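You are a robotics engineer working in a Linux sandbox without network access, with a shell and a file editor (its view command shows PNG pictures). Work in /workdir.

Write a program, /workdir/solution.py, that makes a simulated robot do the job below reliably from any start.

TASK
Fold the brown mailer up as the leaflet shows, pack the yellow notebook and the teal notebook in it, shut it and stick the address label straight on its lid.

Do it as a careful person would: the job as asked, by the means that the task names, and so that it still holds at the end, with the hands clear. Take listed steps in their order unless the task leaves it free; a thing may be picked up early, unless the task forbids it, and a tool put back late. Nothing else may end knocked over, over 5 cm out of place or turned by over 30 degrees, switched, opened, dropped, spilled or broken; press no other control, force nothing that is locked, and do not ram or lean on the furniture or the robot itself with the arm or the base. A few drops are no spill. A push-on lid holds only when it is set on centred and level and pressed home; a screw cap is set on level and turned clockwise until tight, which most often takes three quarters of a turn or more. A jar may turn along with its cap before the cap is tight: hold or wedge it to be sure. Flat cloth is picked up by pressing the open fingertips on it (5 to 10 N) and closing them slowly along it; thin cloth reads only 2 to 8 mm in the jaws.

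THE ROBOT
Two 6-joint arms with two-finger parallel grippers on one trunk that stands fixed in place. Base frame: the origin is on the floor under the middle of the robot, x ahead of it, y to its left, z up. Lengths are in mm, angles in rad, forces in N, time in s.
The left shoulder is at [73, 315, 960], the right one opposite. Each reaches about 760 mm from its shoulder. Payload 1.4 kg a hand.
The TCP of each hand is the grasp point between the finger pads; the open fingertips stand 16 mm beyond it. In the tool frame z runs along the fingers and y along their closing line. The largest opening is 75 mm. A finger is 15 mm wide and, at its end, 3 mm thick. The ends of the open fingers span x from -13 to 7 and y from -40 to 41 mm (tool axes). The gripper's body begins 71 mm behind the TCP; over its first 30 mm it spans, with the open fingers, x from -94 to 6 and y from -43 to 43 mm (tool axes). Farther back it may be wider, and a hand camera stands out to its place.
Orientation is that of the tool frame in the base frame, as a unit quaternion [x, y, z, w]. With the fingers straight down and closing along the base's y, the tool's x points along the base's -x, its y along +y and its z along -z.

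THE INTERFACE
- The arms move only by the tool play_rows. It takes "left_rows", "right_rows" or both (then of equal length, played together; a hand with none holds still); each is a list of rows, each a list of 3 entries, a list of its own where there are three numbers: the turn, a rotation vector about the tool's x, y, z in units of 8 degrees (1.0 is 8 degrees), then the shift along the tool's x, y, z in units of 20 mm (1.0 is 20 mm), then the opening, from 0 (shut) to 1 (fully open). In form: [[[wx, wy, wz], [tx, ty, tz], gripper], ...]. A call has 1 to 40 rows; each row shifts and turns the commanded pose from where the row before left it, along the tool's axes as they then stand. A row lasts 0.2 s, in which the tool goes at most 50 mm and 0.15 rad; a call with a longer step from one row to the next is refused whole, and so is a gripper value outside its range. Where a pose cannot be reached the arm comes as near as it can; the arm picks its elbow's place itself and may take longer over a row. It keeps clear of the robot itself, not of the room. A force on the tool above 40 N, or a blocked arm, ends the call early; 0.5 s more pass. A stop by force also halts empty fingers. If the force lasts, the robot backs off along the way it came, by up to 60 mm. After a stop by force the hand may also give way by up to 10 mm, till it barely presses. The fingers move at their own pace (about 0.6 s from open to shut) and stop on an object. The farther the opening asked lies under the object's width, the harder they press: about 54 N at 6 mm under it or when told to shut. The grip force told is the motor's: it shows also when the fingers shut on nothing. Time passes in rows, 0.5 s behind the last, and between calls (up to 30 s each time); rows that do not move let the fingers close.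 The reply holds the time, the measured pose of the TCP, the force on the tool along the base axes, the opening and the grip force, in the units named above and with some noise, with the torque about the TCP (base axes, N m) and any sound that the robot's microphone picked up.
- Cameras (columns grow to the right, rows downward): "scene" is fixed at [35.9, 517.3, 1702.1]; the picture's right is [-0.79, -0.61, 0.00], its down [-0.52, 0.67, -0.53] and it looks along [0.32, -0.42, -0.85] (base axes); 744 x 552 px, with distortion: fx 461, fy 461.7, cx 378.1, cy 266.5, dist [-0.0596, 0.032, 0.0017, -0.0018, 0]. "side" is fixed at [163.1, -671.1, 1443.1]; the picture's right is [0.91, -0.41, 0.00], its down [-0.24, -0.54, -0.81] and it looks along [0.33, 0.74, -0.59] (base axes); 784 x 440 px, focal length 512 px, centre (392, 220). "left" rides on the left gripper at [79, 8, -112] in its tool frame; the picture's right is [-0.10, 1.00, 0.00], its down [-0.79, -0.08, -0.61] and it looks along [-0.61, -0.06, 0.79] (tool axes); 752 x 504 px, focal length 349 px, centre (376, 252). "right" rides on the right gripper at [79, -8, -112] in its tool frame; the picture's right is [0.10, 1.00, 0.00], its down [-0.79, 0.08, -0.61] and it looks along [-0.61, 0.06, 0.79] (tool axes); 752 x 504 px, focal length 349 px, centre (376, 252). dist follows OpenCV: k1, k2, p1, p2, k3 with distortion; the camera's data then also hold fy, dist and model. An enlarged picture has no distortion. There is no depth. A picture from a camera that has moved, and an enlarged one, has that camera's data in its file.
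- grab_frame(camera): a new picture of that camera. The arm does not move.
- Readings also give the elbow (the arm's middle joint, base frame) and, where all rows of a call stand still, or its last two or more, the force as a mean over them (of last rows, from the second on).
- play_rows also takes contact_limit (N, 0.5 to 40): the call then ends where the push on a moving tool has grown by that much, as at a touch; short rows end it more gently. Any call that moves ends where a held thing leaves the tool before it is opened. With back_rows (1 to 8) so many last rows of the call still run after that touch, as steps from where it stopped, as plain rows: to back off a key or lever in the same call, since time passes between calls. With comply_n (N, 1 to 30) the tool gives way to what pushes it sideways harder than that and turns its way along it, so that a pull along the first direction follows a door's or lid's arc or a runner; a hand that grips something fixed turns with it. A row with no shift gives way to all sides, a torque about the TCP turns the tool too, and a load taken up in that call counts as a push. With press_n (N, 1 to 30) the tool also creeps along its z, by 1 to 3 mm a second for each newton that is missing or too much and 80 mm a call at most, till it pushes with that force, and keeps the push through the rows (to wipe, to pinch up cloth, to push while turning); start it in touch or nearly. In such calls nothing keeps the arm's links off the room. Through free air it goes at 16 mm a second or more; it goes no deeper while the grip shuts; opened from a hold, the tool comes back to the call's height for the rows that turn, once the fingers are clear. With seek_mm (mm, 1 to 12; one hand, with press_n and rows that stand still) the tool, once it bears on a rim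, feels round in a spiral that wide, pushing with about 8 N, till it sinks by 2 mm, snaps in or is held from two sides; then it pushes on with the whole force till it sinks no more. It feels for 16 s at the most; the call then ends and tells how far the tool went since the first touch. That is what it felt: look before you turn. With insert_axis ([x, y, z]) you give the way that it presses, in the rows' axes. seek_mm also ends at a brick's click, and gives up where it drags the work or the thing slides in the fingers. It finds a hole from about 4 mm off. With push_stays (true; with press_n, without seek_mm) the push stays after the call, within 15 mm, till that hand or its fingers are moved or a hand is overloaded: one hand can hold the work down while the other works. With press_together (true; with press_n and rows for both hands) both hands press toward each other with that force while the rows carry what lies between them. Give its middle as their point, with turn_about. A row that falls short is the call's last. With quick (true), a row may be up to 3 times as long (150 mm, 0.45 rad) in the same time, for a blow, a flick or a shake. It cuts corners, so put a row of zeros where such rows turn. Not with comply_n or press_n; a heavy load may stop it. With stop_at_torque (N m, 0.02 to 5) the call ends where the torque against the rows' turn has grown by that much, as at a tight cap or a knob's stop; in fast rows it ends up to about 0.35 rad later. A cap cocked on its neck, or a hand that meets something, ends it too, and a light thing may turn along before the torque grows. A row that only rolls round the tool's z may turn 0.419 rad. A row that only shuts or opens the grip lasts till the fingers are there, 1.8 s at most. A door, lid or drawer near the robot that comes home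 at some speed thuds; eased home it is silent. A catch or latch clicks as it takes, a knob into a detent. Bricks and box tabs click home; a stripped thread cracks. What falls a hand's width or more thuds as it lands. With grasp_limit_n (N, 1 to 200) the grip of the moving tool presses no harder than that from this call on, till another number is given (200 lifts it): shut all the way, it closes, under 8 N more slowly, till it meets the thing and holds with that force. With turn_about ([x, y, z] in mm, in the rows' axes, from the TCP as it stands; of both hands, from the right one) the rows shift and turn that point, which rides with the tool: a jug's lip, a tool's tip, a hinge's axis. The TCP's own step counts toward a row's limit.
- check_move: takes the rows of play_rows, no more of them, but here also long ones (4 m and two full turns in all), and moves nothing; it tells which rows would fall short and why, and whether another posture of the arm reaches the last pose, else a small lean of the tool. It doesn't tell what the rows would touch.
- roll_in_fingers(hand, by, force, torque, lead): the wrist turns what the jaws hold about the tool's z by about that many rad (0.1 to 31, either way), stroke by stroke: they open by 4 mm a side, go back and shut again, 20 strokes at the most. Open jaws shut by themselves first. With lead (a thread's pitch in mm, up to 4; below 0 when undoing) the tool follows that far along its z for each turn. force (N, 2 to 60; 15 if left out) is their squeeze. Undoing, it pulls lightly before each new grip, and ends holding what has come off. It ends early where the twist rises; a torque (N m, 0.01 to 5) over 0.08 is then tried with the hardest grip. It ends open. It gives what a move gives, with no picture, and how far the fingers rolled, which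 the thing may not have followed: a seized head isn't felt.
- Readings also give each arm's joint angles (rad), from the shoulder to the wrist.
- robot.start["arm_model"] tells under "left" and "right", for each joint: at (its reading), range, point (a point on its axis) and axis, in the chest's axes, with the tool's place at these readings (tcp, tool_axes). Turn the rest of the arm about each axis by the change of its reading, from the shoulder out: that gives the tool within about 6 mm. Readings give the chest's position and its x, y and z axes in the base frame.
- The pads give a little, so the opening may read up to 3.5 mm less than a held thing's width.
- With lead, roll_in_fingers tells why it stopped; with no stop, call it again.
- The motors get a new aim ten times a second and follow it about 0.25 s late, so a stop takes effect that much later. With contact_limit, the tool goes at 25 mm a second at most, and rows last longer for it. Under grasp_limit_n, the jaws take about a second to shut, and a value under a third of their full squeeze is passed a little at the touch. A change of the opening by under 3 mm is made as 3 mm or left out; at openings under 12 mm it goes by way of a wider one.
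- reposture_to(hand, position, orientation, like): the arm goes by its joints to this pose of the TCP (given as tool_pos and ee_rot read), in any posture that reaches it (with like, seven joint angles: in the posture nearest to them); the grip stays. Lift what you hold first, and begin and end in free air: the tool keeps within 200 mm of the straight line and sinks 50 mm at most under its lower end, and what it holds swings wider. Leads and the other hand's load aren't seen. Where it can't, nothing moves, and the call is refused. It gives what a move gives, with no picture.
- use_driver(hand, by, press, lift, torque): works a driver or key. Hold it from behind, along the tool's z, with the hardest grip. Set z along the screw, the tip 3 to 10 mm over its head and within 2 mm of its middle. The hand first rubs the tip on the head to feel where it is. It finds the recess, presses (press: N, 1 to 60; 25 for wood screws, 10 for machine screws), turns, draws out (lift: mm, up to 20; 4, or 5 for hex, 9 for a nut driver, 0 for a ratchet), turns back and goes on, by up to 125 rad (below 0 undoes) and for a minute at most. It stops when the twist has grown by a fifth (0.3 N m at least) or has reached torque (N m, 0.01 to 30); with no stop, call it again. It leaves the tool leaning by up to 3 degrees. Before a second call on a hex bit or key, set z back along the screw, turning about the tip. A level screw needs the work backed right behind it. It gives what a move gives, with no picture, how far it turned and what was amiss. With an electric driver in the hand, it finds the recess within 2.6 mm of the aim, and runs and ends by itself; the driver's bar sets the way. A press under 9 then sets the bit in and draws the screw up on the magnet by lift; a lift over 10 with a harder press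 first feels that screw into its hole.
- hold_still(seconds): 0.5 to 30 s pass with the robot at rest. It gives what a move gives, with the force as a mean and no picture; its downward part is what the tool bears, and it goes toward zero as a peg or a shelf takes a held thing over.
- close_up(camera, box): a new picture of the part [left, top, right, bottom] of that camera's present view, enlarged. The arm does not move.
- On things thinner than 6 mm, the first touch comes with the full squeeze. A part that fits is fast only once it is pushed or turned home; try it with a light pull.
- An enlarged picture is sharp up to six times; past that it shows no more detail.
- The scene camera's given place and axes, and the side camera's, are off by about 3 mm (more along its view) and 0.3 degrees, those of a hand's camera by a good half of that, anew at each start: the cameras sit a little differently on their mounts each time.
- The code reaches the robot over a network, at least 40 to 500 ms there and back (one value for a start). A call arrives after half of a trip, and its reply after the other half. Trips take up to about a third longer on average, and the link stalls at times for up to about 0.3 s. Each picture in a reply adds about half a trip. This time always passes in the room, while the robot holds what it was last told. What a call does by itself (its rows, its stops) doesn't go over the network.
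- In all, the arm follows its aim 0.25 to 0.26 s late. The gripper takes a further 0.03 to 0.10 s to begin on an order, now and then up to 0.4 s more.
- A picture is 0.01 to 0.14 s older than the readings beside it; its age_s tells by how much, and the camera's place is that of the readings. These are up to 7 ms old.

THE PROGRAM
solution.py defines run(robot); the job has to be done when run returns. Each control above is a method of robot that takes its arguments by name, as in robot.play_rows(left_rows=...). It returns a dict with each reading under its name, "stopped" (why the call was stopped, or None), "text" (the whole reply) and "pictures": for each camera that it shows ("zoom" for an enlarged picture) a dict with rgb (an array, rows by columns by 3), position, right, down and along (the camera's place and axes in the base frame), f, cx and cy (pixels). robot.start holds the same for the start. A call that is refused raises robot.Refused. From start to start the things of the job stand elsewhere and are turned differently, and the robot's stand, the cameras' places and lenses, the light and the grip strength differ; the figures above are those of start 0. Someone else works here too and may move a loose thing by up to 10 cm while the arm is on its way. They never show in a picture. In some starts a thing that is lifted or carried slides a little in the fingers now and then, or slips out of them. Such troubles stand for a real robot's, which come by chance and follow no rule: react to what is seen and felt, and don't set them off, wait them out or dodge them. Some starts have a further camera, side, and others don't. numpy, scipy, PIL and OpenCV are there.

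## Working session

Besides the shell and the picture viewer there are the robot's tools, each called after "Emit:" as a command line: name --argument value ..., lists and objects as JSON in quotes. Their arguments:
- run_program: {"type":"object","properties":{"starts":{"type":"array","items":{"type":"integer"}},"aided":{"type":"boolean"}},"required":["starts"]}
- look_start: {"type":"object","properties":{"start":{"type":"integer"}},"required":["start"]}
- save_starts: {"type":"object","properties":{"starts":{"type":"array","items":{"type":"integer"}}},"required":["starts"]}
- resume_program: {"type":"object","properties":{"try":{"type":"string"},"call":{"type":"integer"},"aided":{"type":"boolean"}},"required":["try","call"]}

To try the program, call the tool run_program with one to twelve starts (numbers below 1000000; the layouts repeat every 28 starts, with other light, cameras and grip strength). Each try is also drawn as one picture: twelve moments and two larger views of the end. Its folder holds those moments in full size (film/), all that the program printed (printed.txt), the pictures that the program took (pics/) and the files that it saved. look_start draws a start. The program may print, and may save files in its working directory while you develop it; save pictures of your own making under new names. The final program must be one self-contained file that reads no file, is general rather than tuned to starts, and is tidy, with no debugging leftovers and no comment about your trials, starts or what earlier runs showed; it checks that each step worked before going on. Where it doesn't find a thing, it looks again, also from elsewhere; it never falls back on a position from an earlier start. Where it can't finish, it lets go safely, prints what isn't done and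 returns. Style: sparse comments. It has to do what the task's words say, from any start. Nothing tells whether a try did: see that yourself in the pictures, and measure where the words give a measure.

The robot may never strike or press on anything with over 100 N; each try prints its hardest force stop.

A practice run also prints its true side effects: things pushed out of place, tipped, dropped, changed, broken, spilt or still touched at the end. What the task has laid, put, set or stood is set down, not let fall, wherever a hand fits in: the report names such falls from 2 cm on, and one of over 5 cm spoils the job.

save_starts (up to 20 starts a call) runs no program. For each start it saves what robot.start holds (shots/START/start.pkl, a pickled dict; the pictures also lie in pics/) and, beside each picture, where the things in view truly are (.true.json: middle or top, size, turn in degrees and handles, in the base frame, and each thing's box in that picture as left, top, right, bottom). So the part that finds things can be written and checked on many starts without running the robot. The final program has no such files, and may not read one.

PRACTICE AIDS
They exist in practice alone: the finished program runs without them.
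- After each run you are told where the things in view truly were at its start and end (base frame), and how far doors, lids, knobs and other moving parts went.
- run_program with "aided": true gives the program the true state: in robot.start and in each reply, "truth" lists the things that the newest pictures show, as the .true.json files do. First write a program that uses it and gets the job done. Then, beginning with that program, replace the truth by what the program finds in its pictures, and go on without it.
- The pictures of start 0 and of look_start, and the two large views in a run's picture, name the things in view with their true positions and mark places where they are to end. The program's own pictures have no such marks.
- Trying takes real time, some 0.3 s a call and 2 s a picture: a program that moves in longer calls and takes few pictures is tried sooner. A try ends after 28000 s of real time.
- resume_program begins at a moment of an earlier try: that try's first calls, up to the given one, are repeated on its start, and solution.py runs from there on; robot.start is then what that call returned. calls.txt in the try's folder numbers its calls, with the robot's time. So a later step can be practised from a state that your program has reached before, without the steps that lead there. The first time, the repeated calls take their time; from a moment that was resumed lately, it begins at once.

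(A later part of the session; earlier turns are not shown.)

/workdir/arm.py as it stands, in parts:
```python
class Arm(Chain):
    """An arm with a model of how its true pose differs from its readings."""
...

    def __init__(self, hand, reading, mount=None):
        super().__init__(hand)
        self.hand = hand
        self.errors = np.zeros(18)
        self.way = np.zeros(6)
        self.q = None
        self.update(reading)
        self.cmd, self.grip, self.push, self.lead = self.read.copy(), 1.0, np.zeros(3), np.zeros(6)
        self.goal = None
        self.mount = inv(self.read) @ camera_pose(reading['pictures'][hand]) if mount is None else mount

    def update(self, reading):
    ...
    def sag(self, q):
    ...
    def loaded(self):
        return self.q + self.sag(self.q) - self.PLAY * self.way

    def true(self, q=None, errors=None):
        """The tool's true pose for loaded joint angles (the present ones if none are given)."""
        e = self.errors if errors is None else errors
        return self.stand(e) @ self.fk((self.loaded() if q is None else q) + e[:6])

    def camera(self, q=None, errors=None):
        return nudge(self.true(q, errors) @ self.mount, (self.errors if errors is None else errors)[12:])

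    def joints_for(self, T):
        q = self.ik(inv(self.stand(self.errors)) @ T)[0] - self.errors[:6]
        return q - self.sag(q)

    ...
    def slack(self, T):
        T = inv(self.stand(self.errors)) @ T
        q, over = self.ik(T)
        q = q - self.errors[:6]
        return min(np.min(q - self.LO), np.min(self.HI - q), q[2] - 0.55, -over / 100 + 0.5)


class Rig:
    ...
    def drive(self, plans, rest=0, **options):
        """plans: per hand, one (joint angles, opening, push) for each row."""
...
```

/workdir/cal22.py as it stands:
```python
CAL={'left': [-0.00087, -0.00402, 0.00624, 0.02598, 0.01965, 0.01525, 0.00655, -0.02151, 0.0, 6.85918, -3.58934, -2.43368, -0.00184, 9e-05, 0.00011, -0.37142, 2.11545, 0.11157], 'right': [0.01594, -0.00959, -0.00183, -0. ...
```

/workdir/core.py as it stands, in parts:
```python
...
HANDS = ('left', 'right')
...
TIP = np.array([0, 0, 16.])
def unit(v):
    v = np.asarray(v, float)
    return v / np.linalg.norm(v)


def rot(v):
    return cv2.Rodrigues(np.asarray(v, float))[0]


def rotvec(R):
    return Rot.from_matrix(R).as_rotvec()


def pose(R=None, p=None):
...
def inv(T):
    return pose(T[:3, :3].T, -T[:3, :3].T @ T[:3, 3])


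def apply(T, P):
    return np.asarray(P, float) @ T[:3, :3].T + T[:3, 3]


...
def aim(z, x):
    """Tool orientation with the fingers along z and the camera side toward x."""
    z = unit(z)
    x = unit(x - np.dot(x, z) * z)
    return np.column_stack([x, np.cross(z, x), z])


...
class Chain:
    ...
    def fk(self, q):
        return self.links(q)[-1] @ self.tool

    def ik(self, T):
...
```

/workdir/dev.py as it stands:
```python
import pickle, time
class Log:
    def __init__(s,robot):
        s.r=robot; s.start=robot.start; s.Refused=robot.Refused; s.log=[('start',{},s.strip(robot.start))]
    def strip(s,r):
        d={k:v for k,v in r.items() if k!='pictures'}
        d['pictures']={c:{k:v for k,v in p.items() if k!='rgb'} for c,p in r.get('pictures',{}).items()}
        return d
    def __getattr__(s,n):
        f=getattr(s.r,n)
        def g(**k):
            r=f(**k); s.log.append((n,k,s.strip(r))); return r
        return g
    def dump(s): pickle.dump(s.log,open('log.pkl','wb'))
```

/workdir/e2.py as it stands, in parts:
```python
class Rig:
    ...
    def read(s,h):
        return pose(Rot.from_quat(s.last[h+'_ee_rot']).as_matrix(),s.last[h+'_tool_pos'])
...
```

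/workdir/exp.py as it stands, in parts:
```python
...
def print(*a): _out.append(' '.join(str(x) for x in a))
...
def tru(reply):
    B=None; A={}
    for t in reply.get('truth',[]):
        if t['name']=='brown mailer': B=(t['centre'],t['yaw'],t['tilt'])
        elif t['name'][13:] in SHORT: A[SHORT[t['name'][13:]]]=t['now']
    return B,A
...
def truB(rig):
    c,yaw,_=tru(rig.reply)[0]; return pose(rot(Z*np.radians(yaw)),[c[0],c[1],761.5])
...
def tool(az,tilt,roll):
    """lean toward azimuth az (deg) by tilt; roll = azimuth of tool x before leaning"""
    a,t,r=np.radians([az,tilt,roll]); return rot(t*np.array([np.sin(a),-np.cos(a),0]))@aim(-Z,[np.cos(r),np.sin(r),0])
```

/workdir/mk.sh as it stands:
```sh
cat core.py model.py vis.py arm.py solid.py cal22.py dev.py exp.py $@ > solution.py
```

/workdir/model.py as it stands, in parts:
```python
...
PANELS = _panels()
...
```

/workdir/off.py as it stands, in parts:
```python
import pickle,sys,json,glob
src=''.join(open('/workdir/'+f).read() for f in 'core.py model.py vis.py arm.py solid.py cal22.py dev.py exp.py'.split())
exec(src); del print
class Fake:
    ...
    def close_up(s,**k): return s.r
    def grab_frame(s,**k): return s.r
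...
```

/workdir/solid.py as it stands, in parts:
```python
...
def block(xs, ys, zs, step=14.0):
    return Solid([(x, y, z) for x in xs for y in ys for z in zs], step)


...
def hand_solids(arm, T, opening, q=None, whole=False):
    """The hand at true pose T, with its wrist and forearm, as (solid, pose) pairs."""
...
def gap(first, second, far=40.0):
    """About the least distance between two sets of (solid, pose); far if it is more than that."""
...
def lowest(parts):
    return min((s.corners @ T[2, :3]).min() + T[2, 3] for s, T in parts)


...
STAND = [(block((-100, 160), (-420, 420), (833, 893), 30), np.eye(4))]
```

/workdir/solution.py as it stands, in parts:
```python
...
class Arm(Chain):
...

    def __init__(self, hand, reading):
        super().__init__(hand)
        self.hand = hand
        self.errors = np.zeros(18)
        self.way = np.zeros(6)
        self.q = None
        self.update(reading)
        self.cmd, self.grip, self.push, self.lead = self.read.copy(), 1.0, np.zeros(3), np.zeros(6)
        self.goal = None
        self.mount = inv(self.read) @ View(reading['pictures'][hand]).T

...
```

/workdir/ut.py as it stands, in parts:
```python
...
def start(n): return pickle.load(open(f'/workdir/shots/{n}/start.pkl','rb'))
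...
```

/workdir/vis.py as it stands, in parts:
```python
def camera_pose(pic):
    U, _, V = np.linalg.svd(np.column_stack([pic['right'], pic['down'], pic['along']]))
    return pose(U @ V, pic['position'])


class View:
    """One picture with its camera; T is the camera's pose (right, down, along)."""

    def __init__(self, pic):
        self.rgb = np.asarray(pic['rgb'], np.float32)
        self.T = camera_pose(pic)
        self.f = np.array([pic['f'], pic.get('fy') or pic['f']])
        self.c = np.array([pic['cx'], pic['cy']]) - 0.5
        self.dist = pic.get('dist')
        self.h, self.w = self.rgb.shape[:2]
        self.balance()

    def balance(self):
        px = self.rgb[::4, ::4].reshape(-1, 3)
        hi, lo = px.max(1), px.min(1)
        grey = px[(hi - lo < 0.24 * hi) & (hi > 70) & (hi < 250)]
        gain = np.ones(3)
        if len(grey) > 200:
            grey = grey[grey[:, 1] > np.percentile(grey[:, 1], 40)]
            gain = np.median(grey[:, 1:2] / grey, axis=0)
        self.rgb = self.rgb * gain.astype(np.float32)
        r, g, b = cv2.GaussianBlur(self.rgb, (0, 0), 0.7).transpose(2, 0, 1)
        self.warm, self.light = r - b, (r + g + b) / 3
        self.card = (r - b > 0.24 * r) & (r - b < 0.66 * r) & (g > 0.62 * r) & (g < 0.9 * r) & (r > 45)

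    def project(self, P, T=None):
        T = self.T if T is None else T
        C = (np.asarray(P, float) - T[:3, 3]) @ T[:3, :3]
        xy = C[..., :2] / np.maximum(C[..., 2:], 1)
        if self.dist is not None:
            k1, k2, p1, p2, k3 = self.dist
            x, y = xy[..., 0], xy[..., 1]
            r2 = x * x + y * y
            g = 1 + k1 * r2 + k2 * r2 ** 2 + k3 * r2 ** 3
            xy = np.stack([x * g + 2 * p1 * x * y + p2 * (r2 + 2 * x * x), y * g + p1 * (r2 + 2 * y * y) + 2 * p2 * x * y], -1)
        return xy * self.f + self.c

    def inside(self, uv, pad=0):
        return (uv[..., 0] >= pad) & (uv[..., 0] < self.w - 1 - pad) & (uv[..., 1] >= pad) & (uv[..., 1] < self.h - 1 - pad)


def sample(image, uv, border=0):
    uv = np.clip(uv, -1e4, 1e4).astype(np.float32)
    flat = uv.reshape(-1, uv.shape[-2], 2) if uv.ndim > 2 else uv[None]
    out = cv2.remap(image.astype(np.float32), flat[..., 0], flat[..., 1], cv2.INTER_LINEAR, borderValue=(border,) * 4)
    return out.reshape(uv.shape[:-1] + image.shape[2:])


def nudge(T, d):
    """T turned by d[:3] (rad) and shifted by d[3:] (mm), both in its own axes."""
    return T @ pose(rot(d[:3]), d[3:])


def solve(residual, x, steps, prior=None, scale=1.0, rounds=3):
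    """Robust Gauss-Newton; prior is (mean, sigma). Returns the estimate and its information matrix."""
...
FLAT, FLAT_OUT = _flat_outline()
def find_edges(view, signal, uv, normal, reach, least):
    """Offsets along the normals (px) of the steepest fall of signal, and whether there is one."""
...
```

View /workdir/v/a.jpg

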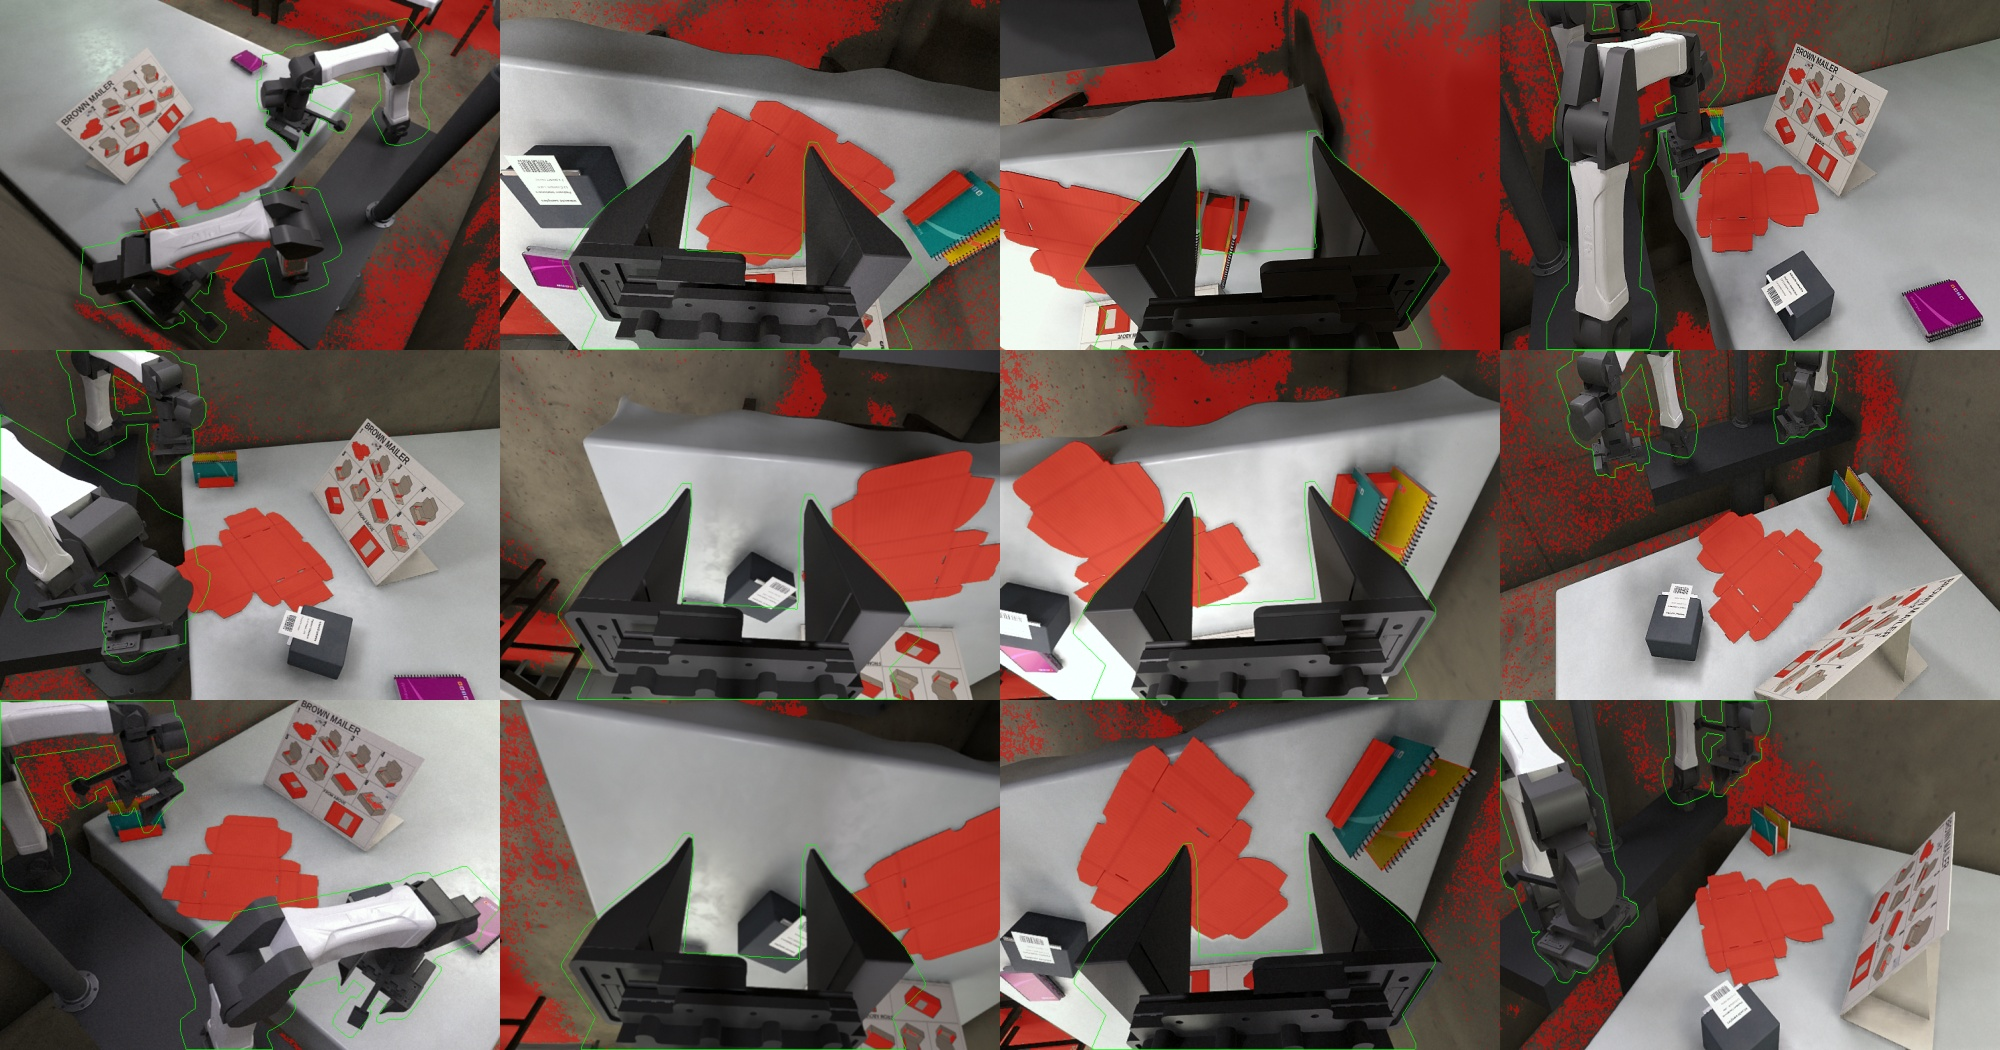

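```bash
cd /workdir && cat > plan.py <<'E'


TABLE = 760.0
RANDOM = np.random.default_rng(1)


class Stuck(Exception):
    pass


def other(hand):
    return HANDS[hand == 'left']


def optimise(score, lo, hi, tries=120, enough=np.inf):
    """Random search for the best score within bounds."""
    lo, hi = np.array(lo, float), np.array(hi, float)
    best = (score((lo + hi) / 2), (lo + hi) / 2)
    for k in range(2 * tries):
        if best[0] >= enough:
            break
        if k < tries:
            x = lo + (hi - lo) * RANDOM.random(len(lo))
        else:
            x = np.clip(best[1] + (hi - lo) * RANDOM.normal(size=len(lo)) * 0.15 * (2.1 - k / tries), lo, hi)
        best = max(best, (score(x), x), key=lambda pair: pair[0])
    return best


class Mover(Rig):
    """A rig that knows what stands around it and finds free ways."""

    def __init__(self, robot):
        super().__init__(robot)
        self.things = {'stand': STAND}

    def body(self, hand, q=None, opening=None):
        arm = self[hand]
        q = arm.q if q is None else q
        q = q + arm.sag(q)
        T = arm.true(q)
        return hand_solids(arm, T, arm.grip if opening is None else opening, q + arm.errors[:6], True) + [(s, T @ P) for s, P in arm.load]

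    def around(self, hand, skip=()):
        return [part for name, parts in self.things.items() if name not in skip for part in parts] + self.body(other(hand))

    def room(self, hand, q, opening, around, far=30.0):
        parts = self.body(hand, q, opening)
        moving = parts[:17] + parts[20:]
        return min(gap(moving, around, far), gap(parts[:13], parts[17:20], far), lowest(moving) - TABLE)

    def way_to(self, hand, T, opening, margin=14.0):
        """Joint angles along a free way from here to T, or None."""
        arm, around = self[hand], self.around(hand)
        ends = [arm.q, arm.joints_for(T)]
        near = [min(margin, self.room(hand, q, opening, around) - 1) for q in ends]
        reach = np.array([450, 400, 300, 200, 180, 100])

        def free(a, b):
            n = int(np.abs(b - a) @ reach / 22) + 1
            for k in sorted(range(1, n + 1), key=lambda k: -(k & -k)):
                q = a + (b - a) * k / n
                need = min([margin] + [m + np.abs(q - e) @ reach / 12 for m, e in zip(near, ends)])
                if self.room(hand, q, opening, around, margin) < need:
                    return False
            return True

        if free(*ends):
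            return ends
        trees = [[[q]] for q in ends]
        for k in range(700):
            mine, theirs = trees[k % 2], trees[1 - k % 2]
            way = mine[RANDOM.integers(len(mine))]
            lift = pose(None, (RANDOM.normal(size=3) * 0.5 + Z) * RANDOM.uniform(20, 150))
            q = arm.ik(lift @ arm.fk(way[-1]))[0] + RANDOM.normal(size=6) * RANDOM.choice([0, 20, 60]) / reach
            q = np.clip(q + (ends[1 - k % 2] - q) * RANDOM.random(6) * (k % 3 == 2), arm.LO + 0.1, arm.HI - 0.1)
            if q[2] < 0.45 or abs(arm.fk(q)[1, 3]) > 500 or not free(way[-1], q):
                continue
            mine.append(way + [q])
            for rest in sorted(theirs, key=lambda w: np.abs(w[-1] - q) @ reach)[:3]:
                if free(q, rest[-1]):
                    way = (mine[-1] + rest[::-1])[::-1 if k % 2 else 1]
                    for i in range(len(way) - 2, 0, -1):
                        if free(way[i - 1], way[i + 1]):
                            del way[i]
                    return way

    def travel(self, hand, T, opening=None, rest=1, pace=1.0):
        arm = self[hand]
        opening = arm.grip if opening is None else opening
        way = self.way_to(hand, T, max(opening, arm.grip)) or self.way_to(hand, T, opening, 6.0)
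        if way is None:
            raise Stuck(f'the {hand} hand finds no free way')
        plan = []
        for a, b in zip(way, way[1:]):
            poses = [arm.fk(a + (b - a) * s) for s in np.linspace(0, 1, 9)]
            steps = [inv(A) @ B for A, B in zip(poses, poses[1:])]
            n = int(8 / pace * max(max(np.linalg.norm(D[:3, 3]) / 34, np.linalg.norm(rotvec(D[:3, :3])) / 0.12) for D in steps)) + 1
            plan += [(a + (b - a) * min(k / n, 1), opening, np.zeros(3)) for k in range(1, n + 2)]
        arm.goal = T
        return self.drive({hand: plan}, max(rest - 1, 0))

    def park(self, hand):
        self.travel(hand, pose(aim([0.3, 0, -1], -X), [290, 370 * self[hand].s, 1010]))
E
cat > sight.py <<'E'


def plane(z, x=(-100, 1100), y=(-700, 700), mm=4.0):
    xs, ys = np.meshgrid(np.arange(*x, mm), np.arange(*y, mm))
    return np.stack([xs, ys, np.full(xs.shape, z)], -1)


def flat_pose(x, y, yaw):
    return pose(rot(Z * yaw), [x, y, TABLE + 1.5])


def yaw_of(T):
    return np.arctan2(T[1, 0], T[0, 0])


def find_flat_blank(views):
    """Rough pose of the flat blank, and how well it matches (1 is a perfect match in one view)."""
    grid, n = plane(TABLE), 82
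    seen = sum(sample(np.where(v.hidden > 0, 0, 2.0 * v.card - 1), v.project(grid)) for v in views)
    best = (-np.inf, None)
    for yaw in np.radians(np.arange(0, 360, 3)):
        shape = np.zeros((2 * n + 1, 2 * n + 1), np.uint8)
        for *_, outline in PANELS.values():
            cv2.fillPoly(shape, [np.int32(((outline @ rot(Z * yaw).T)[:, :2] / 4 + n) * 16)], 1, shift=4)
        shape = 2 * shape.astype(np.float32) - cv2.dilate(shape, cv2.getStructuringElement(cv2.MORPH_ELLIPSE, (13, 13)))
        score = cv2.matchTemplate(seen, shape, cv2.TM_CCORR) / np.abs(shape).sum()
        i, j = np.unravel_index(score.argmax(), score.shape)
        if score[i, j] > best[0]:
            best = (score[i, j], flat_pose(*grid[i + n, j + n, :2], yaw))
    return best


def across(view, P, along, out, T=None):
    """Picture positions of edge points, with the edges' normals there that point to the side of out."""
    uv = view.project(P, T)
    t = view.project(P + along, T) - uv
    n = np.c_[t[:, 1], -t[:, 0]] / np.maximum(np.linalg.norm(t, axis=1, keepdims=True), 1e-6)
    return uv, n * np.where(((view.project(P + out, T) - uv) * n).sum(1, keepdims=True) < 0, -1, 1)


def match_outline(view, B, T, reach):
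    """The flat blank's outline in a view: model points, where they show, and the normals."""
    out = FLAT_OUT @ B[:3, :3].T
    uv, n = across(view, apply(B, FLAT), np.cross(Z, out), out, T)
    shift, ok = find_edges(view, view.warm, uv, n, reach, 5 if view.f[0] < 600 else 3)
    ok &= view.inside(uv, 3)
    return FLAT[ok], (uv + shift[:, None] * n)[ok], n[ok]


def align(view, B, reaches):
    """Matches the outline while the camera is let go where the picture says."""
    T = view.T
    for reach in reaches:
        P, seen, n = match = match_outline(view, B, T, reach)
        if len(P) < 30:
            return None
        miss = lambda d: ((view.project(apply(B, P), nudge(T, d)) - seen) * n).sum(1)
        d, _ = solve(miss, np.zeros(6), [1e-4] * 3 + [0.05] * 3, (np.zeros(6), [0.03] * 3 + [6] * 3), max(reach / 2, 1))
        good = (np.abs(miss(d)) < 1.2).sum()
        T = nudge(T, d)
    return match if good > max(60, 0.7 * len(P)) else None


class Eyes:
    """Takes pictures with true camera poses, and learns those poses from the flat blank."""

    def __init__(self, rig):
        self.rig, self.robot = rig, rig.robot
        self.fixed = {c: View(p) for c, p in rig.robot.start['pictures'].items() if c not in HANDS}
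        self.offsets = {c: np.eye(4) for c in self.fixed}

    def shoot(self, camera, around=None, size=260.0):
        """A new view; of a fixed camera enlarged about a point, if one is given."""
        rig = self.rig
        if around is not None and camera in self.fixed:
            whole = self.fixed[camera]
            T = self.offsets[camera] @ whole.T
            half = max(size * whole.f[0] / np.linalg.norm(around - T[:3, 3]), 45) * np.array([1, 0.8])
            uv = np.clip(whole.project(around, T), half, [whole.w, whole.h] - half)
            box = np.clip(np.r_[uv - half, uv + half], 0, [whole.w, whole.h] * 2)
            view = View(self.robot.close_up(camera=camera, box=[int(v) for v in box])['pictures']['zoom'], whole.gain)
        else:
            view = View(self.robot.grab_frame(camera=camera)['pictures'][camera])
        view.camera, view.told = camera, view.T
        if camera in HANDS:
            view.q = rig[camera].loaded()
        self.place(view)
        view.parts = [part for h in HANDS for part in rig.body(h, opening=rig[h].width / 75)[:9 if h == camera else None]]
        view.hidden = view.cover(view.parts, 4)
        return view

    def place(self, view):
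        view.T = self.rig[view.camera].camera(view.q) if view.camera in HANDS else self.offsets[view.camera] @ view.told

    def look_pose(self, hand, target, direction, distance, turn):
        """The tool pose from which the free part of the hand's picture shows the target."""
        R = aim(direction, [np.cos(turn), np.sin(turn), 0]) @ rot(Y * 0.33)
        return pose(R, target - unit(direction) * distance - R @ self.rig[hand].mount[:3, 3])

    def tour(self, hand, target, count):
        """Poses that show the target from postures as different as can be."""
        rig, arm, found = self.rig, self.rig[hand], []
        around = rig.around(hand)
        for _ in range(3000):
            way = np.r_[RANDOM.uniform(-0.9, 0.9, 2), -1]
            T = self.look_pose(hand, target + RANDOM.uniform(-40, 40, 3) * [1, 1, 0], way, RANDOM.uniform(270, 400), RANDOM.uniform(0, 2 * np.pi))
            if len(found) < 70 and arm.slack(T) > 0.15 and rig.room(hand, arm.joints_for(T), 0, around) >= 25:
                found.append((arm.joints_for(T), T))
        chosen = [(arm.q, None)]
        for _ in range(min(count, len(found))):
            chosen.append(max(found, key=lambda f: min(np.linalg.norm((f[0] - c[0]) * [2, 2, 2, 1, 1, 0.7]) for c in chosen)))
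        order, left = chosen[:1], chosen[1:]
        while left:
            order.append(left.pop(int(np.argmin([np.abs(c[0] - order[-1][0]).sum() for c in left]))))
        return [T for _, T in order[1:]]

    def fit_arm(self, hand, B, matches):
        arm = self.rig[hand]
        miss = lambda e: np.concatenate([((v.project(apply(B, P), arm.camera(v.q, e)) - seen) * n).sum(1) for v, (P, seen, n) in matches])
        for scale in (30, 6, 2):
            arm.errors, _ = solve(miss, arm.errors, arm.SIGMA * 1e-3, (np.zeros(18), arm.SIGMA), scale)

    def fit_all(self, B, matches):
        """Both arms' errors, the fixed cameras and the blank's pose together."""
        rig, cameras = self.rig, list(self.fixed)

        def unpack(x):
            moves = {c: nudge(self.fixed[c].T, x[39 + 6 * i:45 + 6 * i]) @ inv(self.fixed[c].T) for i, c in enumerate(cameras)}
            return flat_pose(*x[36:39]), dict(zip(HANDS, (x[:18], x[18:36]))), moves

        def miss(x):
            B, errors, moves = unpack(x)
            at = lambda v: rig[v.camera].camera(v.q, errors[v.camera]) if v.camera in HANDS else moves[v.camera] @ v.told
            return np.concatenate([((v.project(apply(B, P), at(v)) - seen) * n).sum(1) for v, (P, seen, n) in matches])

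        sigma = np.r_[Arm.SIGMA, Arm.SIGMA, 100, 100, 1, ([0.006] * 3 + [3, 3, 6]) * len(cameras)]
        mean = np.r_[np.zeros(36), B[:2, 3], yaw_of(B), np.zeros(6 * len(cameras))]
        x = np.r_[rig['left'].errors, rig['right'].errors, mean[36:]]
        for scale in (12, 3):
            x, _ = solve(miss, x, sigma * 1e-3, (mean, sigma), scale)
        B, errors, self.offsets = unpack(x)
        for h in HANDS:
            rig[h].errors, rig[h].goal = errors[h], None
        return B, np.median(np.abs(miss(x)))

    def calibrate(self):
        """Returns the blank's pose and the views taken."""
        rig = self.rig
        rig.things['unseen'] = [(block((200, 900), (-600, 600), (700, 865), 40), np.eye(4)), (block((620, 900), (-600, 600), (700, 1020), 40), np.eye(4))]
        for h in HANDS:
            rig.park(h)
        views = [self.shoot(c) for c in (*self.fixed, *HANDS)]
        score, B = find_flat_blank(views)
        if score < 0.5:
            raise Stuck('the flat mailer is not in sight')
        middle, matches = apply(B, [0, 50, 0]), []
        for c in self.fixed:
            views.append(self.shoot(c, middle, 310))
            matches.append((views[-1], align(views[-1], B, (24, 16, 10, 6, 4, 3))))
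        for h in HANDS:
            mine = []
            for T in self.tour(h, middle, 9):
                rig.travel(h, T, 0, rest=3)
                views.append(self.shoot(h))
                match = align(views[-1], B, (40, 30, 20, 12, 8, 5, 3, 2)[2 * (len(mine) > 2):])
                if match:
                    mine.append((views[-1], match))
                    self.fit_arm(h, B, mine)
                print('cal', h, match and len(match[0]))  #DEV
            if len(mine) < 4:
                raise Stuck(f'the {h} camera does not show the mailer well enough')
            matches += mine
            rig.park(h)
        B, miss = self.fit_all(B, [m for m in matches if m[1]])
        for view in views:
            self.place(view)
        B, miss = self.fit_all(B, [(v, match_outline(v, B, v.T, 3)) for v in views])
        print('cal', B[:2, 3], np.degrees(yaw_of(B)), miss)  #DEV
        for view in views:
            self.place(view)
        del rig.things['unseen']
        return B, views
E
python - <<'E'
s=open('vis.py').read()
s=s.replace("def __init__(self, pic):","def __init__(self, pic, gain=None):").replace("        self.balance()\n","        self.gain = self.balance() if gain is None else gain\n"+
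"""        self.rgb = self.rgb * self.gain.astype(np.float32)
        r, g, b = cv2.GaussianBlur(self.rgb, (0, 0), 0.7).transpose(2, 0, 1)
        self.warm, self.light = r - b, (r + g + b) / 3
        self.card = (r - b > 0.24 * r) & (r - b < 0.66 * r) & (g > 0.62 * r) & (g < 0.9 * r) & (r > 45)
""")
a=s.index("        gain = np.ones(3)\n"); b=s.index("    def project(")
s=s[:a]+"""        if len(grey) < 200:
            return np.ones(3)
        grey = grey[grey[:, 1] >= np.percentile(grey[:, 1], 40)]
        return np.median(grey[:, 1:2] / grey, axis=0)

    def cover(self, parts, pad):
        \"\"\"Where the solids show in the picture.\"\"\"
        mask = np.zeros((self.h, self.w), np.uint8)
        for solid, T in parts:
            C = apply(inv(self.T) @ T, solid.points)
            C = C[C[:, 2] > 25]
            if len(C) > 2:
                cv2.fillConvexPoly(mask, cv2.convexHull(np.int32(C[:, :2] / C[:, 2:] * self.f + self.c)), 1)
        return cv2.dilate(mask, np.ones((2 * pad + 1, 2 * pad + 1))).astype(np.float32)

"""+s[b:]
open('vis.py','w').write(s)
s=open('arm.py').read()
s=s.replace("def __init__(self, hand, reading, mount=None):","def __init__(self, hand, reading):")
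s=s.replace("""        self.goal = None
        self.mount = inv(self.read) @ camera_pose(reading['pictures'][hand]) if mount is None else mount
""","""        self.goal, self.load = None, []
        s = self.s
        self.mount = pose(aim([-0.6087, -0.0609 * s, 0.7911], [-0.0995 * s, 0.995, 0]), [79.1, 7.9 * s, -112.5])
""")
open('arm.py','w').write(s)
E
cat > e11.py <<'E'
def body(robot):
    rig=Mover(robot); eyes=Eyes(rig)
    B,views=eyes.calibrate()
    print(tru(robot.start)[0]); print({h:np.round(rig[h].errors/Arm.SIGMA,1) for h in HANDS})
    pickle.dump(dict(B=B,errors={h:rig[h].errors for h in HANDS},offsets=eyes.offsets,views=[(v.camera,v.T,v.parts and None) for v in views]),open('cal.pkl','wb'))
E
echo 'cat core.py model.py vis.py arm.py solid.py plan.py sight.py cal22.py dev.py exp.py $@ > solution.py' > mk.sh
sed -i "s/'core.py model.py vis.py arm.py solid.py cal22.py/'core.py model.py vis.py arm.py solid.py plan.py sight.py cal22.py/" off.py
cat > t14.py <<'E'
exec(open('off.py').read().split("if __name__")[0])
import time
for n in (22,13,11):
    rig=Mover(Fake(n)); eyes=Eyes(rig); B=truB(rig)
    print(np.round(inv(rig['left'].mount)@inv(rig['left'].read)@camera_pose(rig.robot.start['pictures']['left']),3)[:3].ravel())
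    rig.things['unseen'] = [(block((200, 900), (-600, 600), (700, 865), 40), np.eye(4)), (block((620, 900), (-600, 600), (700, 1020), 40), np.eye(4))]
    for h in HANDS: rig.park(h)
    for h in HANDS:
        t=time.time(); Ts=eyes.tour(h,apply(B,[0,50,0]),9); t1=time.time()-t
        for T in Ts: rig.travel(h,T,0,rest=3)
        print(n,h,len(Ts),t1,time.time()-t,rig.reply['t'],np.degrees(np.std([rig[h].joints_for(T) for T in Ts],0))); rig.park(h)
E
python t14.py
```

```text
[ 1.   0.  -0.  -0.6 -0.   1.  -0.   0.3  0.   0.   1.  -0.2]
22 left 9 0.7448227405548096 2.0003459453582764 36.0 [20.5 15.7 26.9 22.9 26.1 74.9]
22 right 9 0.7513003349304199 1.7907683849334717 65.19999999999999 [17.3 18.3 29.9 26.5 25.7 83.6]
[ 1.   0.   0.   0.2 -0.   1.  -0.   0.4 -0.   0.   1.  -0.4]
13 left 9 0.886347770690918 2.1357901096343994 38.400000000000006 [16.9 13.1 30.3 29.8 26.3 86.3]
13 right 9 0.6556277275085449 1.8665034770965576 77.4 [24.1 28.7 34.8 24.  26.9 83.9]
[ 1.   0.  -0.   0.6 -0.   1.   0.   0.8  0.  -0.   1.   0.1]
  !! {'right slack': 4.4}
11 left 9 0.6646084785461426 2.0038352012634277 37.7 [33.6 30.4 26.9 13.3 30.1 70.5]
11 right 9 0.7576701641082764 2.0508036613464355 78.2 [19.1 17.5 32.3 25.3 28.5 79.1]
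```

```bash
cd /workdir && sh mk.sh e11.py
```

```text
(no output)
```

Emit:
run_program --starts '[2,22,13]' --aided true

```text
start 2: the program ran to its end; ended at 95 s after 46 calls; force stops 0; side effects: none; picture: runs/020_start2/film.png
truly, at the start (base frame, mm): brown mailer middle [470.0, 18.0, 761.0], turned 169.0 degrees; yellow notebook middle [559.0, 251.0, 815.0], turned 0.0 degrees; brown mailer inside top [470.0, 14.0, 763.0], turned 169.0 degrees; teal notebook middle [550.0, 196.0, 815.0], turned 0.0 degrees; address label middle [411.0, -460.0, 835.0], turned -84.0 degrees; brown mailer right front ear middle [366.0, 124.0, 761.0], turned to -0.0 degrees (shut 90.0, open 0.0); brown mailer right inner wall middle [297.0, 50.0, 761.0], turned to 0.0 degrees (shut 90.0, open 0.0); brown mailer right wall top middle [323.0, 45.0, 761.0], turned to 0.0 degrees (shut 90.0, open 0.0); brown mailer right outer wall middle [350.0, 40.0, 761.0], turned to 0.0 degrees (shut 90.0, open 0.0); brown mailer right lid wing middle [336.0, -134.0, 761.0], turned to 0.0 degrees (shut 90.0, open 0.0); brown mailer right back ear middle [335.0, -44.0, 761.0], turned to 0.0 degrees (shut 90.0, open 0.0); brown mailer lid middle [439.0, -151.0, 761.0], turned to -0.0 degrees (shut 90.0, open 0.0); brown mailer front wall middle [486.0, 102.0, 761.0], turned to 0.0 degrees (shut 90.0, open 0.0); brown mailer tuck flap middle [424.0, -231.0, 761.0], turned to -0.0 degrees (shut 90.0, open 0.0); brown mailer back wall middle [454.0, -68.0, 761.0], turned to -0.0 degrees (shut 90.0, open 0.0); sample holder middle [554.0, 224.0, 776.0], turned -99.0 degrees
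truly, at the end (base frame, mm): brown mailer middle [470.0, 18.0, 761.0], turned 169.0 degrees; yellow notebook middle [559.0, 251.0, 815.0], turned 0.0 degrees; brown mailer inside top [470.0, 14.0, 763.0], turned 169.0 degrees; teal notebook middle [550.0, 196.0, 815.0], turned 0.0 degrees; address label middle [411.0, -460.0, 835.0], turned -84.0 degrees; label feeder middle [451.0, -456.0, 797.0], turned -84.0 degrees; brown mailer tuck flap middle [424.0, -231.0, 761.0], turned to -0.0 degrees (shut 90.0, open 0.0); brown mailer right lid wing middle [336.0, -134.0, 761.0], turned to 0.0 degrees (shut 90.0, open 0.0); brown mailer right front ear middle [366.0, 124.0, 761.0], turned to -0.0 degrees (shut 90.0, open 0.0); brown mailer lid middle [439.0, -151.0, 761.0], turned to -0.0 degrees (shut 90.0, open 0.0); sample holder middle [554.0, 224.0, 776.0], turned -99.0 degrees; brown mailer left lid wing middle [541.0, -173.0, 761.0], turned to 0.0 degrees (shut 90.0, open 0.0); brown mailer right inner wall middle [297.0, 50.0, 761.0], turned to 0.0 degrees (shut 90.0, open 0.0); brown mailer right wall top middle [323.0, 45.0, 761.0], turned to 0.0 degrees (shut 90.0, open 0.0); brown mailer right back ear middle [335.0, -44.0, 761.0], turned to 0.0 degrees (shut 90.0, open 0.0); brown mailer front wall middle [486.0, 102.0, 761.0], turned to 0.0 degrees (shut 90.0, open 0.0)
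truly, parts that move: brown mailer right front ear turns from 90 (shut) to 0 (open) degrees: -0 at the start, -0 to -0 on the way, -0 at the end; brown mailer right inner wall turns from 90 (shut) to 0 (open) degrees: 0 at the start, 0 to 0 on the way, 0 at the end; brown mailer right wall top turns from 90 (shut) to 0 (open) degrees: 0 at the start, 0 to 0 on the way, 0 at the end; brown mailer right outer wall turns from 90 (shut) to 0 (open) degrees: 0 at the start, 0 to 0 on the way, 0 at the end; brown mailer right lid wing turns from 90 (shut) to 0 (open) degrees: 0 at the start, 0 to 0 on the way, 0 at the end; brown mailer right back ear turns from 90 (shut) to 0 (open) degrees: 0 at the start, 0 to 0 on the way, 0 at the end; brown mailer lid turns from 90 (shut) to 0 (open) degrees: -0 at the start, -0 to -0 on the way, -0 at the end; brown mailer front wall turns from 90 (shut) to 0 (open) degrees: 0 at the start, 0 to 0 on the way, 0 at the end

start 22: the program ran to its end; ended at 95 s after 47 calls; force stops 0; side effects: none; picture: runs/020_start22/film.png
truly, at the start (base frame, mm): brown mailer middle [450.0, 13.0, 761.0], turned -83.0 degrees; yellow notebook middle [465.0, 356.0, 815.0], turned -180.0 degrees; brown mailer inside top [454.0, 14.0, 763.0], turned -83.0 degrees; teal notebook middle [451.0, 302.0, 815.0], turned -180.0 degrees; address label middle [583.0, -292.0, 835.0], turned -88.0 degrees; brown mailer left front ear middle [351.0, 125.0, 761.0], turned to -0.0 degrees (shut 90.0, open 0.0); brown mailer left inner wall middle [429.0, 189.0, 761.0], turned to 0.0 degrees (shut 90.0, open 0.0); brown mailer left wall top middle [432.0, 162.0, 761.0], turned to 0.0 degrees (shut 90.0, open 0.0); brown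 mailer left outer wall middle [435.0, 135.0, 761.0], turned to 0.0 degrees (shut 90.0, open 0.0); brown mailer front wall middle [364.0, 3.0, 761.0], turned to 0.0 degrees (shut 90.0, open 0.0); brown mailer right front ear middle [379.0, -118.0, 761.0], turned to -0.0 degrees (shut 90.0, open 0.0); sample holder middle [458.0, 329.0, 776.0], turned -105.0 degrees; brown mailer left back ear middle [520.0, 145.0, 761.0], turned to 0.0 degrees (shut 90.0, open 0.0); brown mailer right outer wall middle [464.0, -108.0, 761.0], turned to 0.0 degrees (shut 90.0, open 0.0); brown mailer right wall top middle [467.0, -136.0, 761.0], turned to 0.0 degrees (shut 90.0, open 0.0); brown mailer right inner wall middle [470.0, -162.0, 761.0], turned to 0.0 degrees (shut 90.0, open 0.0)
truly, at the end (base frame, mm): brown mailer middle [450.0, 13.0, 761.0], turned -83.0 degrees; yellow notebook middle [465.0, 356.0, 815.0], turned -180.0 degrees; brown mailer inside top [454.0, 14.0, 763.0], turned -83.0 degrees; teal notebook middle [451.0, 302.0, 815.0], turned -180.0 degrees; address label middle [583.0, -292.0, 835.0], turned -88.0 degrees; sample holder middle [458.0, 329.0, 776.0], turned -105.0 degrees; brown mailer left inner wall middle [429.0, 189.0, 761.0], turned to 0.0 degrees (shut 90.0, open 0.0); brown mailer left wall top middle [432.0, 162.0, 761.0], turned to 0.0 degrees (shut 90.0, open 0.0); brown mailer left front ear middle [351.0, 125.0, 761.0], turned to -0.0 degrees (shut 90.0, open 0.0); brown mailer right front ear middle [379.0, -118.0, 761.0], turned to -0.0 degrees (shut 90.0, open 0.0); brown mailer right inner wall middle [470.0, -162.0, 761.0], turned to 0.0 degrees (shut 90.0, open 0.0); brown mailer left outer wall middle [435.0, 135.0, 761.0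], turned to 0.0 degrees (shut 90.0, open 0.0); brown mailer right wall top middle [467.0, -136.0, 761.0], turned to 0.0 degrees (shut 90.0, open 0.0); brown mailer right outer wall middle [464.0, -108.0, 761.0], turned to 0.0 degrees (shut 90.0, open 0.0); label feeder middle [623.0, -290.0, 797.0], turned -88.0 degrees; brown mailer left back ear middle [520.0, 145.0, 761.0], turned to 0.0 degrees (shut 90.0, open 0.0)
truly, parts that move: brown mailer left front ear turns from 90 (shut) to 0 (open) degrees: -0 at the start, -0 to -0 on the way, -0 at the end; brown mailer left inner wall turns from 90 (shut) to 0 (open) degrees: 0 at the start, 0 to 0 on the way, 0 at the end; brown mailer left wall top turns from 90 (shut) to 0 (open) degrees: 0 at the start, 0 to 0 on the way, 0 at the end; brown mailer left outer wall turns from 90 (shut) to 0 (open) degrees: 0 at the start, 0 to 0 on the way, 0 at the end; brown mailer front wall turns from 90 (shut) to 0 (open) degrees: 0 at the start, 0 to 0 on the way, 0 at the end; brown mailer right front ear turns from 90 (shut) to 0 (open) degrees: -0 at the start, -0 to -0 on the way, -0 at the end; brown mailer left back ear turns from 90 (shut) to 0 (open) degrees: 0 at the start, 0 to 0 on the way, 0 at the end; brown mailer right outer wall turns from 90 (shut) to 0 (open) degrees: 0 at the start, 0 to 0 on the way, 0 at the end

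start 13: the program ran to its end; ended at 91 s after 47 calls; force stops 0; side effects: none; picture: runs/020_start13/film.png
truly, at the start (base frame, mm): brown mailer middle [544.0, -162.0, 761.0], turned 109.0 degrees; yellow notebook middle [426.0, 253.0, 815.0], turned 180.0 degrees; brown mailer inside top [540.0, -163.0, 763.0], turned 109.0 degrees; teal notebook middle [421.0, 197.0, 815.0], turned 180.0 degrees; address label middle [545.0, -441.0, 835.0], turned -120.0 degrees; brown mailer right lid wing middle [345.0, -121.0, 761.0], turned to 0.0 degrees (shut 90.0, open 0.0); brown mailer right back ear middle [422.0, -75.0, 761.0], turned to 0.0 degrees (shut 90.0, open 0.0); sample holder middle [423.0, 225.0, 776.0], turned -95.0 degrees; brown mailer right inner wall middle [485.0, 5.0, 761.0], turned to 0.0 degrees (shut 90.0, open 0.0); brown mailer right wall top middle [494.0, -20.0, 761.0], turned to 0.0 degrees (shut 90.0, open 0.0); brown mailer right outer wall middle [503.0, -46.0, 761.0], turned to 0.0 degrees (shut 90.0, open 0.0); brown mailer left lid wing middle [414.0, -318.0, 761.0], turned to 0.0 degrees (shut 90.0, open 0.0); brown mailer tuck flap middle [305.0, -246.0, 761.0], turned to -0.0 degrees (shut 90.0, open 0.0); brown mailer lid middle [382.0, -219.0, 761.0], turned to 0.0 degrees (shut 90.0, open 0.0); brown mailer back wall middle [462.0, -190.0, 761.0], turned to 0.0 degrees (shut 90.0, open 0.0); brown mailer right front ear middle [583.0, -18.0, 761.0], turned to -0.0 degrees (shut 90.0, open 0.0)
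truly, at the end (base frame, mm): brown mailer middle [544.0, -162.0, 761.0], turned 109.0 degrees; yellow notebook middle [426.0, 253.0, 815.0], turned 180.0 degrees; brown mailer inside top [540.0, -163.0, 763.0], turned 109.0 degrees; teal notebook middle [421.0, 197.0, 815.0], turned 180.0 degrees; address label middle [545.0, -441.0, 835.0], turned -120.0 degrees; brown mailer tuck flap middle [305.0, -246.0, 761.0], turned to -0.0 degrees (shut 90.0, open 0.0); brown mailer left lid wing middle [414.0, -318.0, 761.0], turned to 0.0 degrees (shut 90.0, open 0.0); brown mailer lid middle [382.0, -219.0, 761.0], turned to 0.0 degrees (shut 90.0, open 0.0); sample holder middle [423.0, 225.0, 776.0], turned -95.0 degrees; brown mailer left back ear middle [504.0, -305.0, 761.0], turned to 0.0 degrees (shut 90.0, open 0.0); brown mailer back wall middle [462.0, -190.0, 761.0], turned to 0.0 degrees (shut 90.0, open 0.0); brown mailer right lid wing middle [345.0, -121.0, 761.0], turned to 0.0 degrees (shut 90.0, open 0.0); label feeder middle [580.0, -461.0, 797.0], turned -120.0 degrees; brown mailer left outer wall middle [584.0, -277.0, 761.0], turned to 0.0 degrees (shut 90.0, open 0.0); brown mailer left wall top middle [594.0, -303.0, 761.0], turned to 0.0 degrees (shut 90.0, open 0.0); brown mailer left inner wall middle [603.0, -328.0, 761.0], turned to 0.0 degrees (shut 90.0, open 0.0)
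truly, parts that move: brown mailer right lid wing turns from 90 (shut) to 0 (open) degrees: 0 at the start, 0 to 0 on the way, 0 at the end; brown mailer right back ear turns from 90 (shut) to 0 (open) degrees: 0 at the start, 0 to 0 on the way, 0 at the end; brown mailer right inner wall turns from 90 (shut) to 0 (open) degrees: 0 at the start, 0 to 0 on the way, 0 at the end; brown mailer right wall top turns from 90 (shut) to 0 (open) degrees: 0 at the start, 0 to 0 on the way, 0 at the end; brown mailer right outer wall turns from 90 (shut) to 0 (open) degrees: 0 at the start, 0 to 0 on the way, 0 at the end; brown mailer left lid wing turns from 90 (shut) to 0 (open) degrees: 0 at the start, 0 to 0 on the way, 0 at the end; brown mailer tuck flap turns from 90 (shut) to 0 (open) degrees: -0 at the start, -0 to -0 on the way, -0 at the end; brown mailer lid turns from 90 (shut) to 0 (open) degrees: 0 at the start, 0 to 0 on the way, 0 at the end
```

```bash
cd /workdir && for s in 2 22 13; do tr '\n' ';' < runs/020_start$s/notes.txt; echo; done; cat > t15.py <<'E'
exec(open('off.py').read().split("class Fake")[0])
np.set_printoptions(precision=2)
for s in (2,22):
  L=pickle.load(open(f'runs/020_start{s}/log.pkl','rb'))
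  for h in HANDS:
    D=[]
    for i,l in enumerate(L):
        if l[0]=='grab_frame' and l[1]['camera']==h:
            r=[x[2] for x in L[:i] if h+'_tool_pos' in x[2]][-1]; a=Arm(h,r)
            d=inv(a.read@a.mount)@camera_pose(l[2]['pictures'][h]); D.append(np.r_[np.degrees(rotvec(d[:3,:3])),d[:3,3]])
    print(h,np.mean(D,0),np.std(D,0))
c=pickle.load(open('runs/020_start22/cal.pkl','rb'))
for h in HANDS:
    a=Arm(h,r); E=[]
    for k in range(300):
        T=at(tool(RANDOM.uniform(0,360),RANDOM.uniform(0,50),RANDOM.uniform(0,360)),[RANDOM.uniform(300,500),RANDOM.uniform(-200,200),RANDOM.uniform(765,850)])
        if a.slack(T)<.1: continue
        q=a.ik(T)[0]; E.append(apply(a.true(q,c['errors'][h]),TIP)-apply(a.true(q,np.array(CAL[h])),TIP))
    print(h,np.mean(E,0),np.std(E,0))
print(open('runs/020_start22/calls.txt').read()[:600])
E
python t15.py
```

```text
cal left 202;cal left 178;cal left 258;cal left 231;cal left 210;cal left 166;cal left 222;cal left 219;cal left 200;cal right 212;cal right 156;cal right 168;cal right 185;cal right 192;cal right 231;cal right 202;cal right 215;cal right 179;cal [466.8  18.6] 169.5932743192453 0.31525347892687605;([470.0, 18.0, 761.0], 169.0, 0);{'left': array([-0.5, -0.8, -0.1,  0.4, -0.3,  0.9,  0. , -0.3,  0. ,  0.2,  0. , -0.6, -0.3, -0.7, -0.6, -0.2, -0.4, -0.9]), 'right': array([-0.4, -0.1, -0.3,  0.7, -0.8, -0.6, -0.3, -0.7, -0. ,  0.6, -0.1, -0.4,  0.2, -1.2, -1. ,  0.2, -0.1,  2. ])};
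cal left 241;cal left 228;cal left 225;cal left 171;cal left 169;cal left 194;cal left 194;cal left 205;cal left 199;cal right 223;cal right 190;cal right 177;cal right 158;cal right 186;cal right 223;cal right 216;cal right 242;cal right 215;cal [450.   14.1] -83.25756416726001 0.28773042875616583;([450.0, 13.0, 761.0], -83.0, 0);{'left': array([ 0.1,  0.2,  0.2,  0.6,  0.5,  0.3,  0. , -1.1, -0. ,  1.2, -0.3, -0.7, -0.7,  0.1,  0.1, -0.3,  1.1, -0.1]), 'right': array([ 0.6, -0.6, -0.1, -1.2,  0.9,  1.2, -0. , -0.4,  0. , -1.8,  0.3,  0.5,  0.2,  0.4,  0.2,  1.1,  0.3, -0.6])};
cal left 196;cal left 198;cal left 220;cal left 202;cal left 212;cal left 220;cal left 203;cal left 194;cal left 192;cal right 236;cal right 208;cal right 185;cal right 259;cal right 191;cal right 176;cal right 186;cal right 230;cal right 217;cal [ 543.8 -162.7] 109.54108002778459 0.28627834153652465;([544.0, -162.0, 761.0], 109.0, 0);{'left': array([-0.4, -0.5,  0. ,  0.6, -0.6, -0.8,  0.2, -0.6,  0. ,  1.2, -0.3, -0.7, -0.2,  0.1,  0.1,  0.3,  0.4,  0. ]), 'right': array([ 0.3, -0.3,  0.1, -1.3,  0.3,  0.7,  0.1, -0.7,  0. , -1.7, -0.3,  0.2,  1. , -0.3, -0.2,  0.3, -0. , -1.2])};
left [-0.01  0.08 -0.11  0.19  0.28 -0.32] [0.06 0.05 0.03 0.44 0.6  0.32]
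right [-0.03 -0.08  0.07  0.41 -0.21  0.62] [0.06 0.05 0.03 0.74 1.01 0.52]
left [-0.05  0.02 -0.02 -0.16  0.13  0.02] [0.1  0.08 0.05 0.39 0.38 0.28]
right [ 0.01 -0.12  0.16  0.19  0.01  0.21] [0.07 0.1  0.03 0.56 0.68 0.27]
left [ 0.08  0.08 -0.31] [0.39 0.23 0.31]
right [-0.54 -0.25  0.46] [0.41 0.32 0.25]
1 2.5 s play_rows
2 5.9 s play_rows
3 6.3 s grab_frame
4 6.8 s grab_frame
5 7.4 s grab_frame
6 8.0 s grab_frame
7 8.9 s close_up
8 9.5 s close_up
9 14.4 s play_rows
10 14.8 s grab_frame
11 17.4 s play_rows
12 17.8 s grab_frame
13 21.4 s play_rows
14 21.8 s grab_frame
15 24.8 s play_rows
16 25.2 s grab_frame
17 27.6 s play_rows
18 28.1 s grab_frame
19 31.2 s play_rows
20 31.6 s grab_frame
21 41.1 s play_rows
22 42.1 s play_rows
23 42.5 s grab_frame
24 45.6 s play_rows
25 46.0 s grab_frame
26 49.4 s play_rows
27 49.7 s grab_frame
28 54.3 s play_rows
29 60.1 s play_rows
30 60.5 s grab_frame
31 63
```

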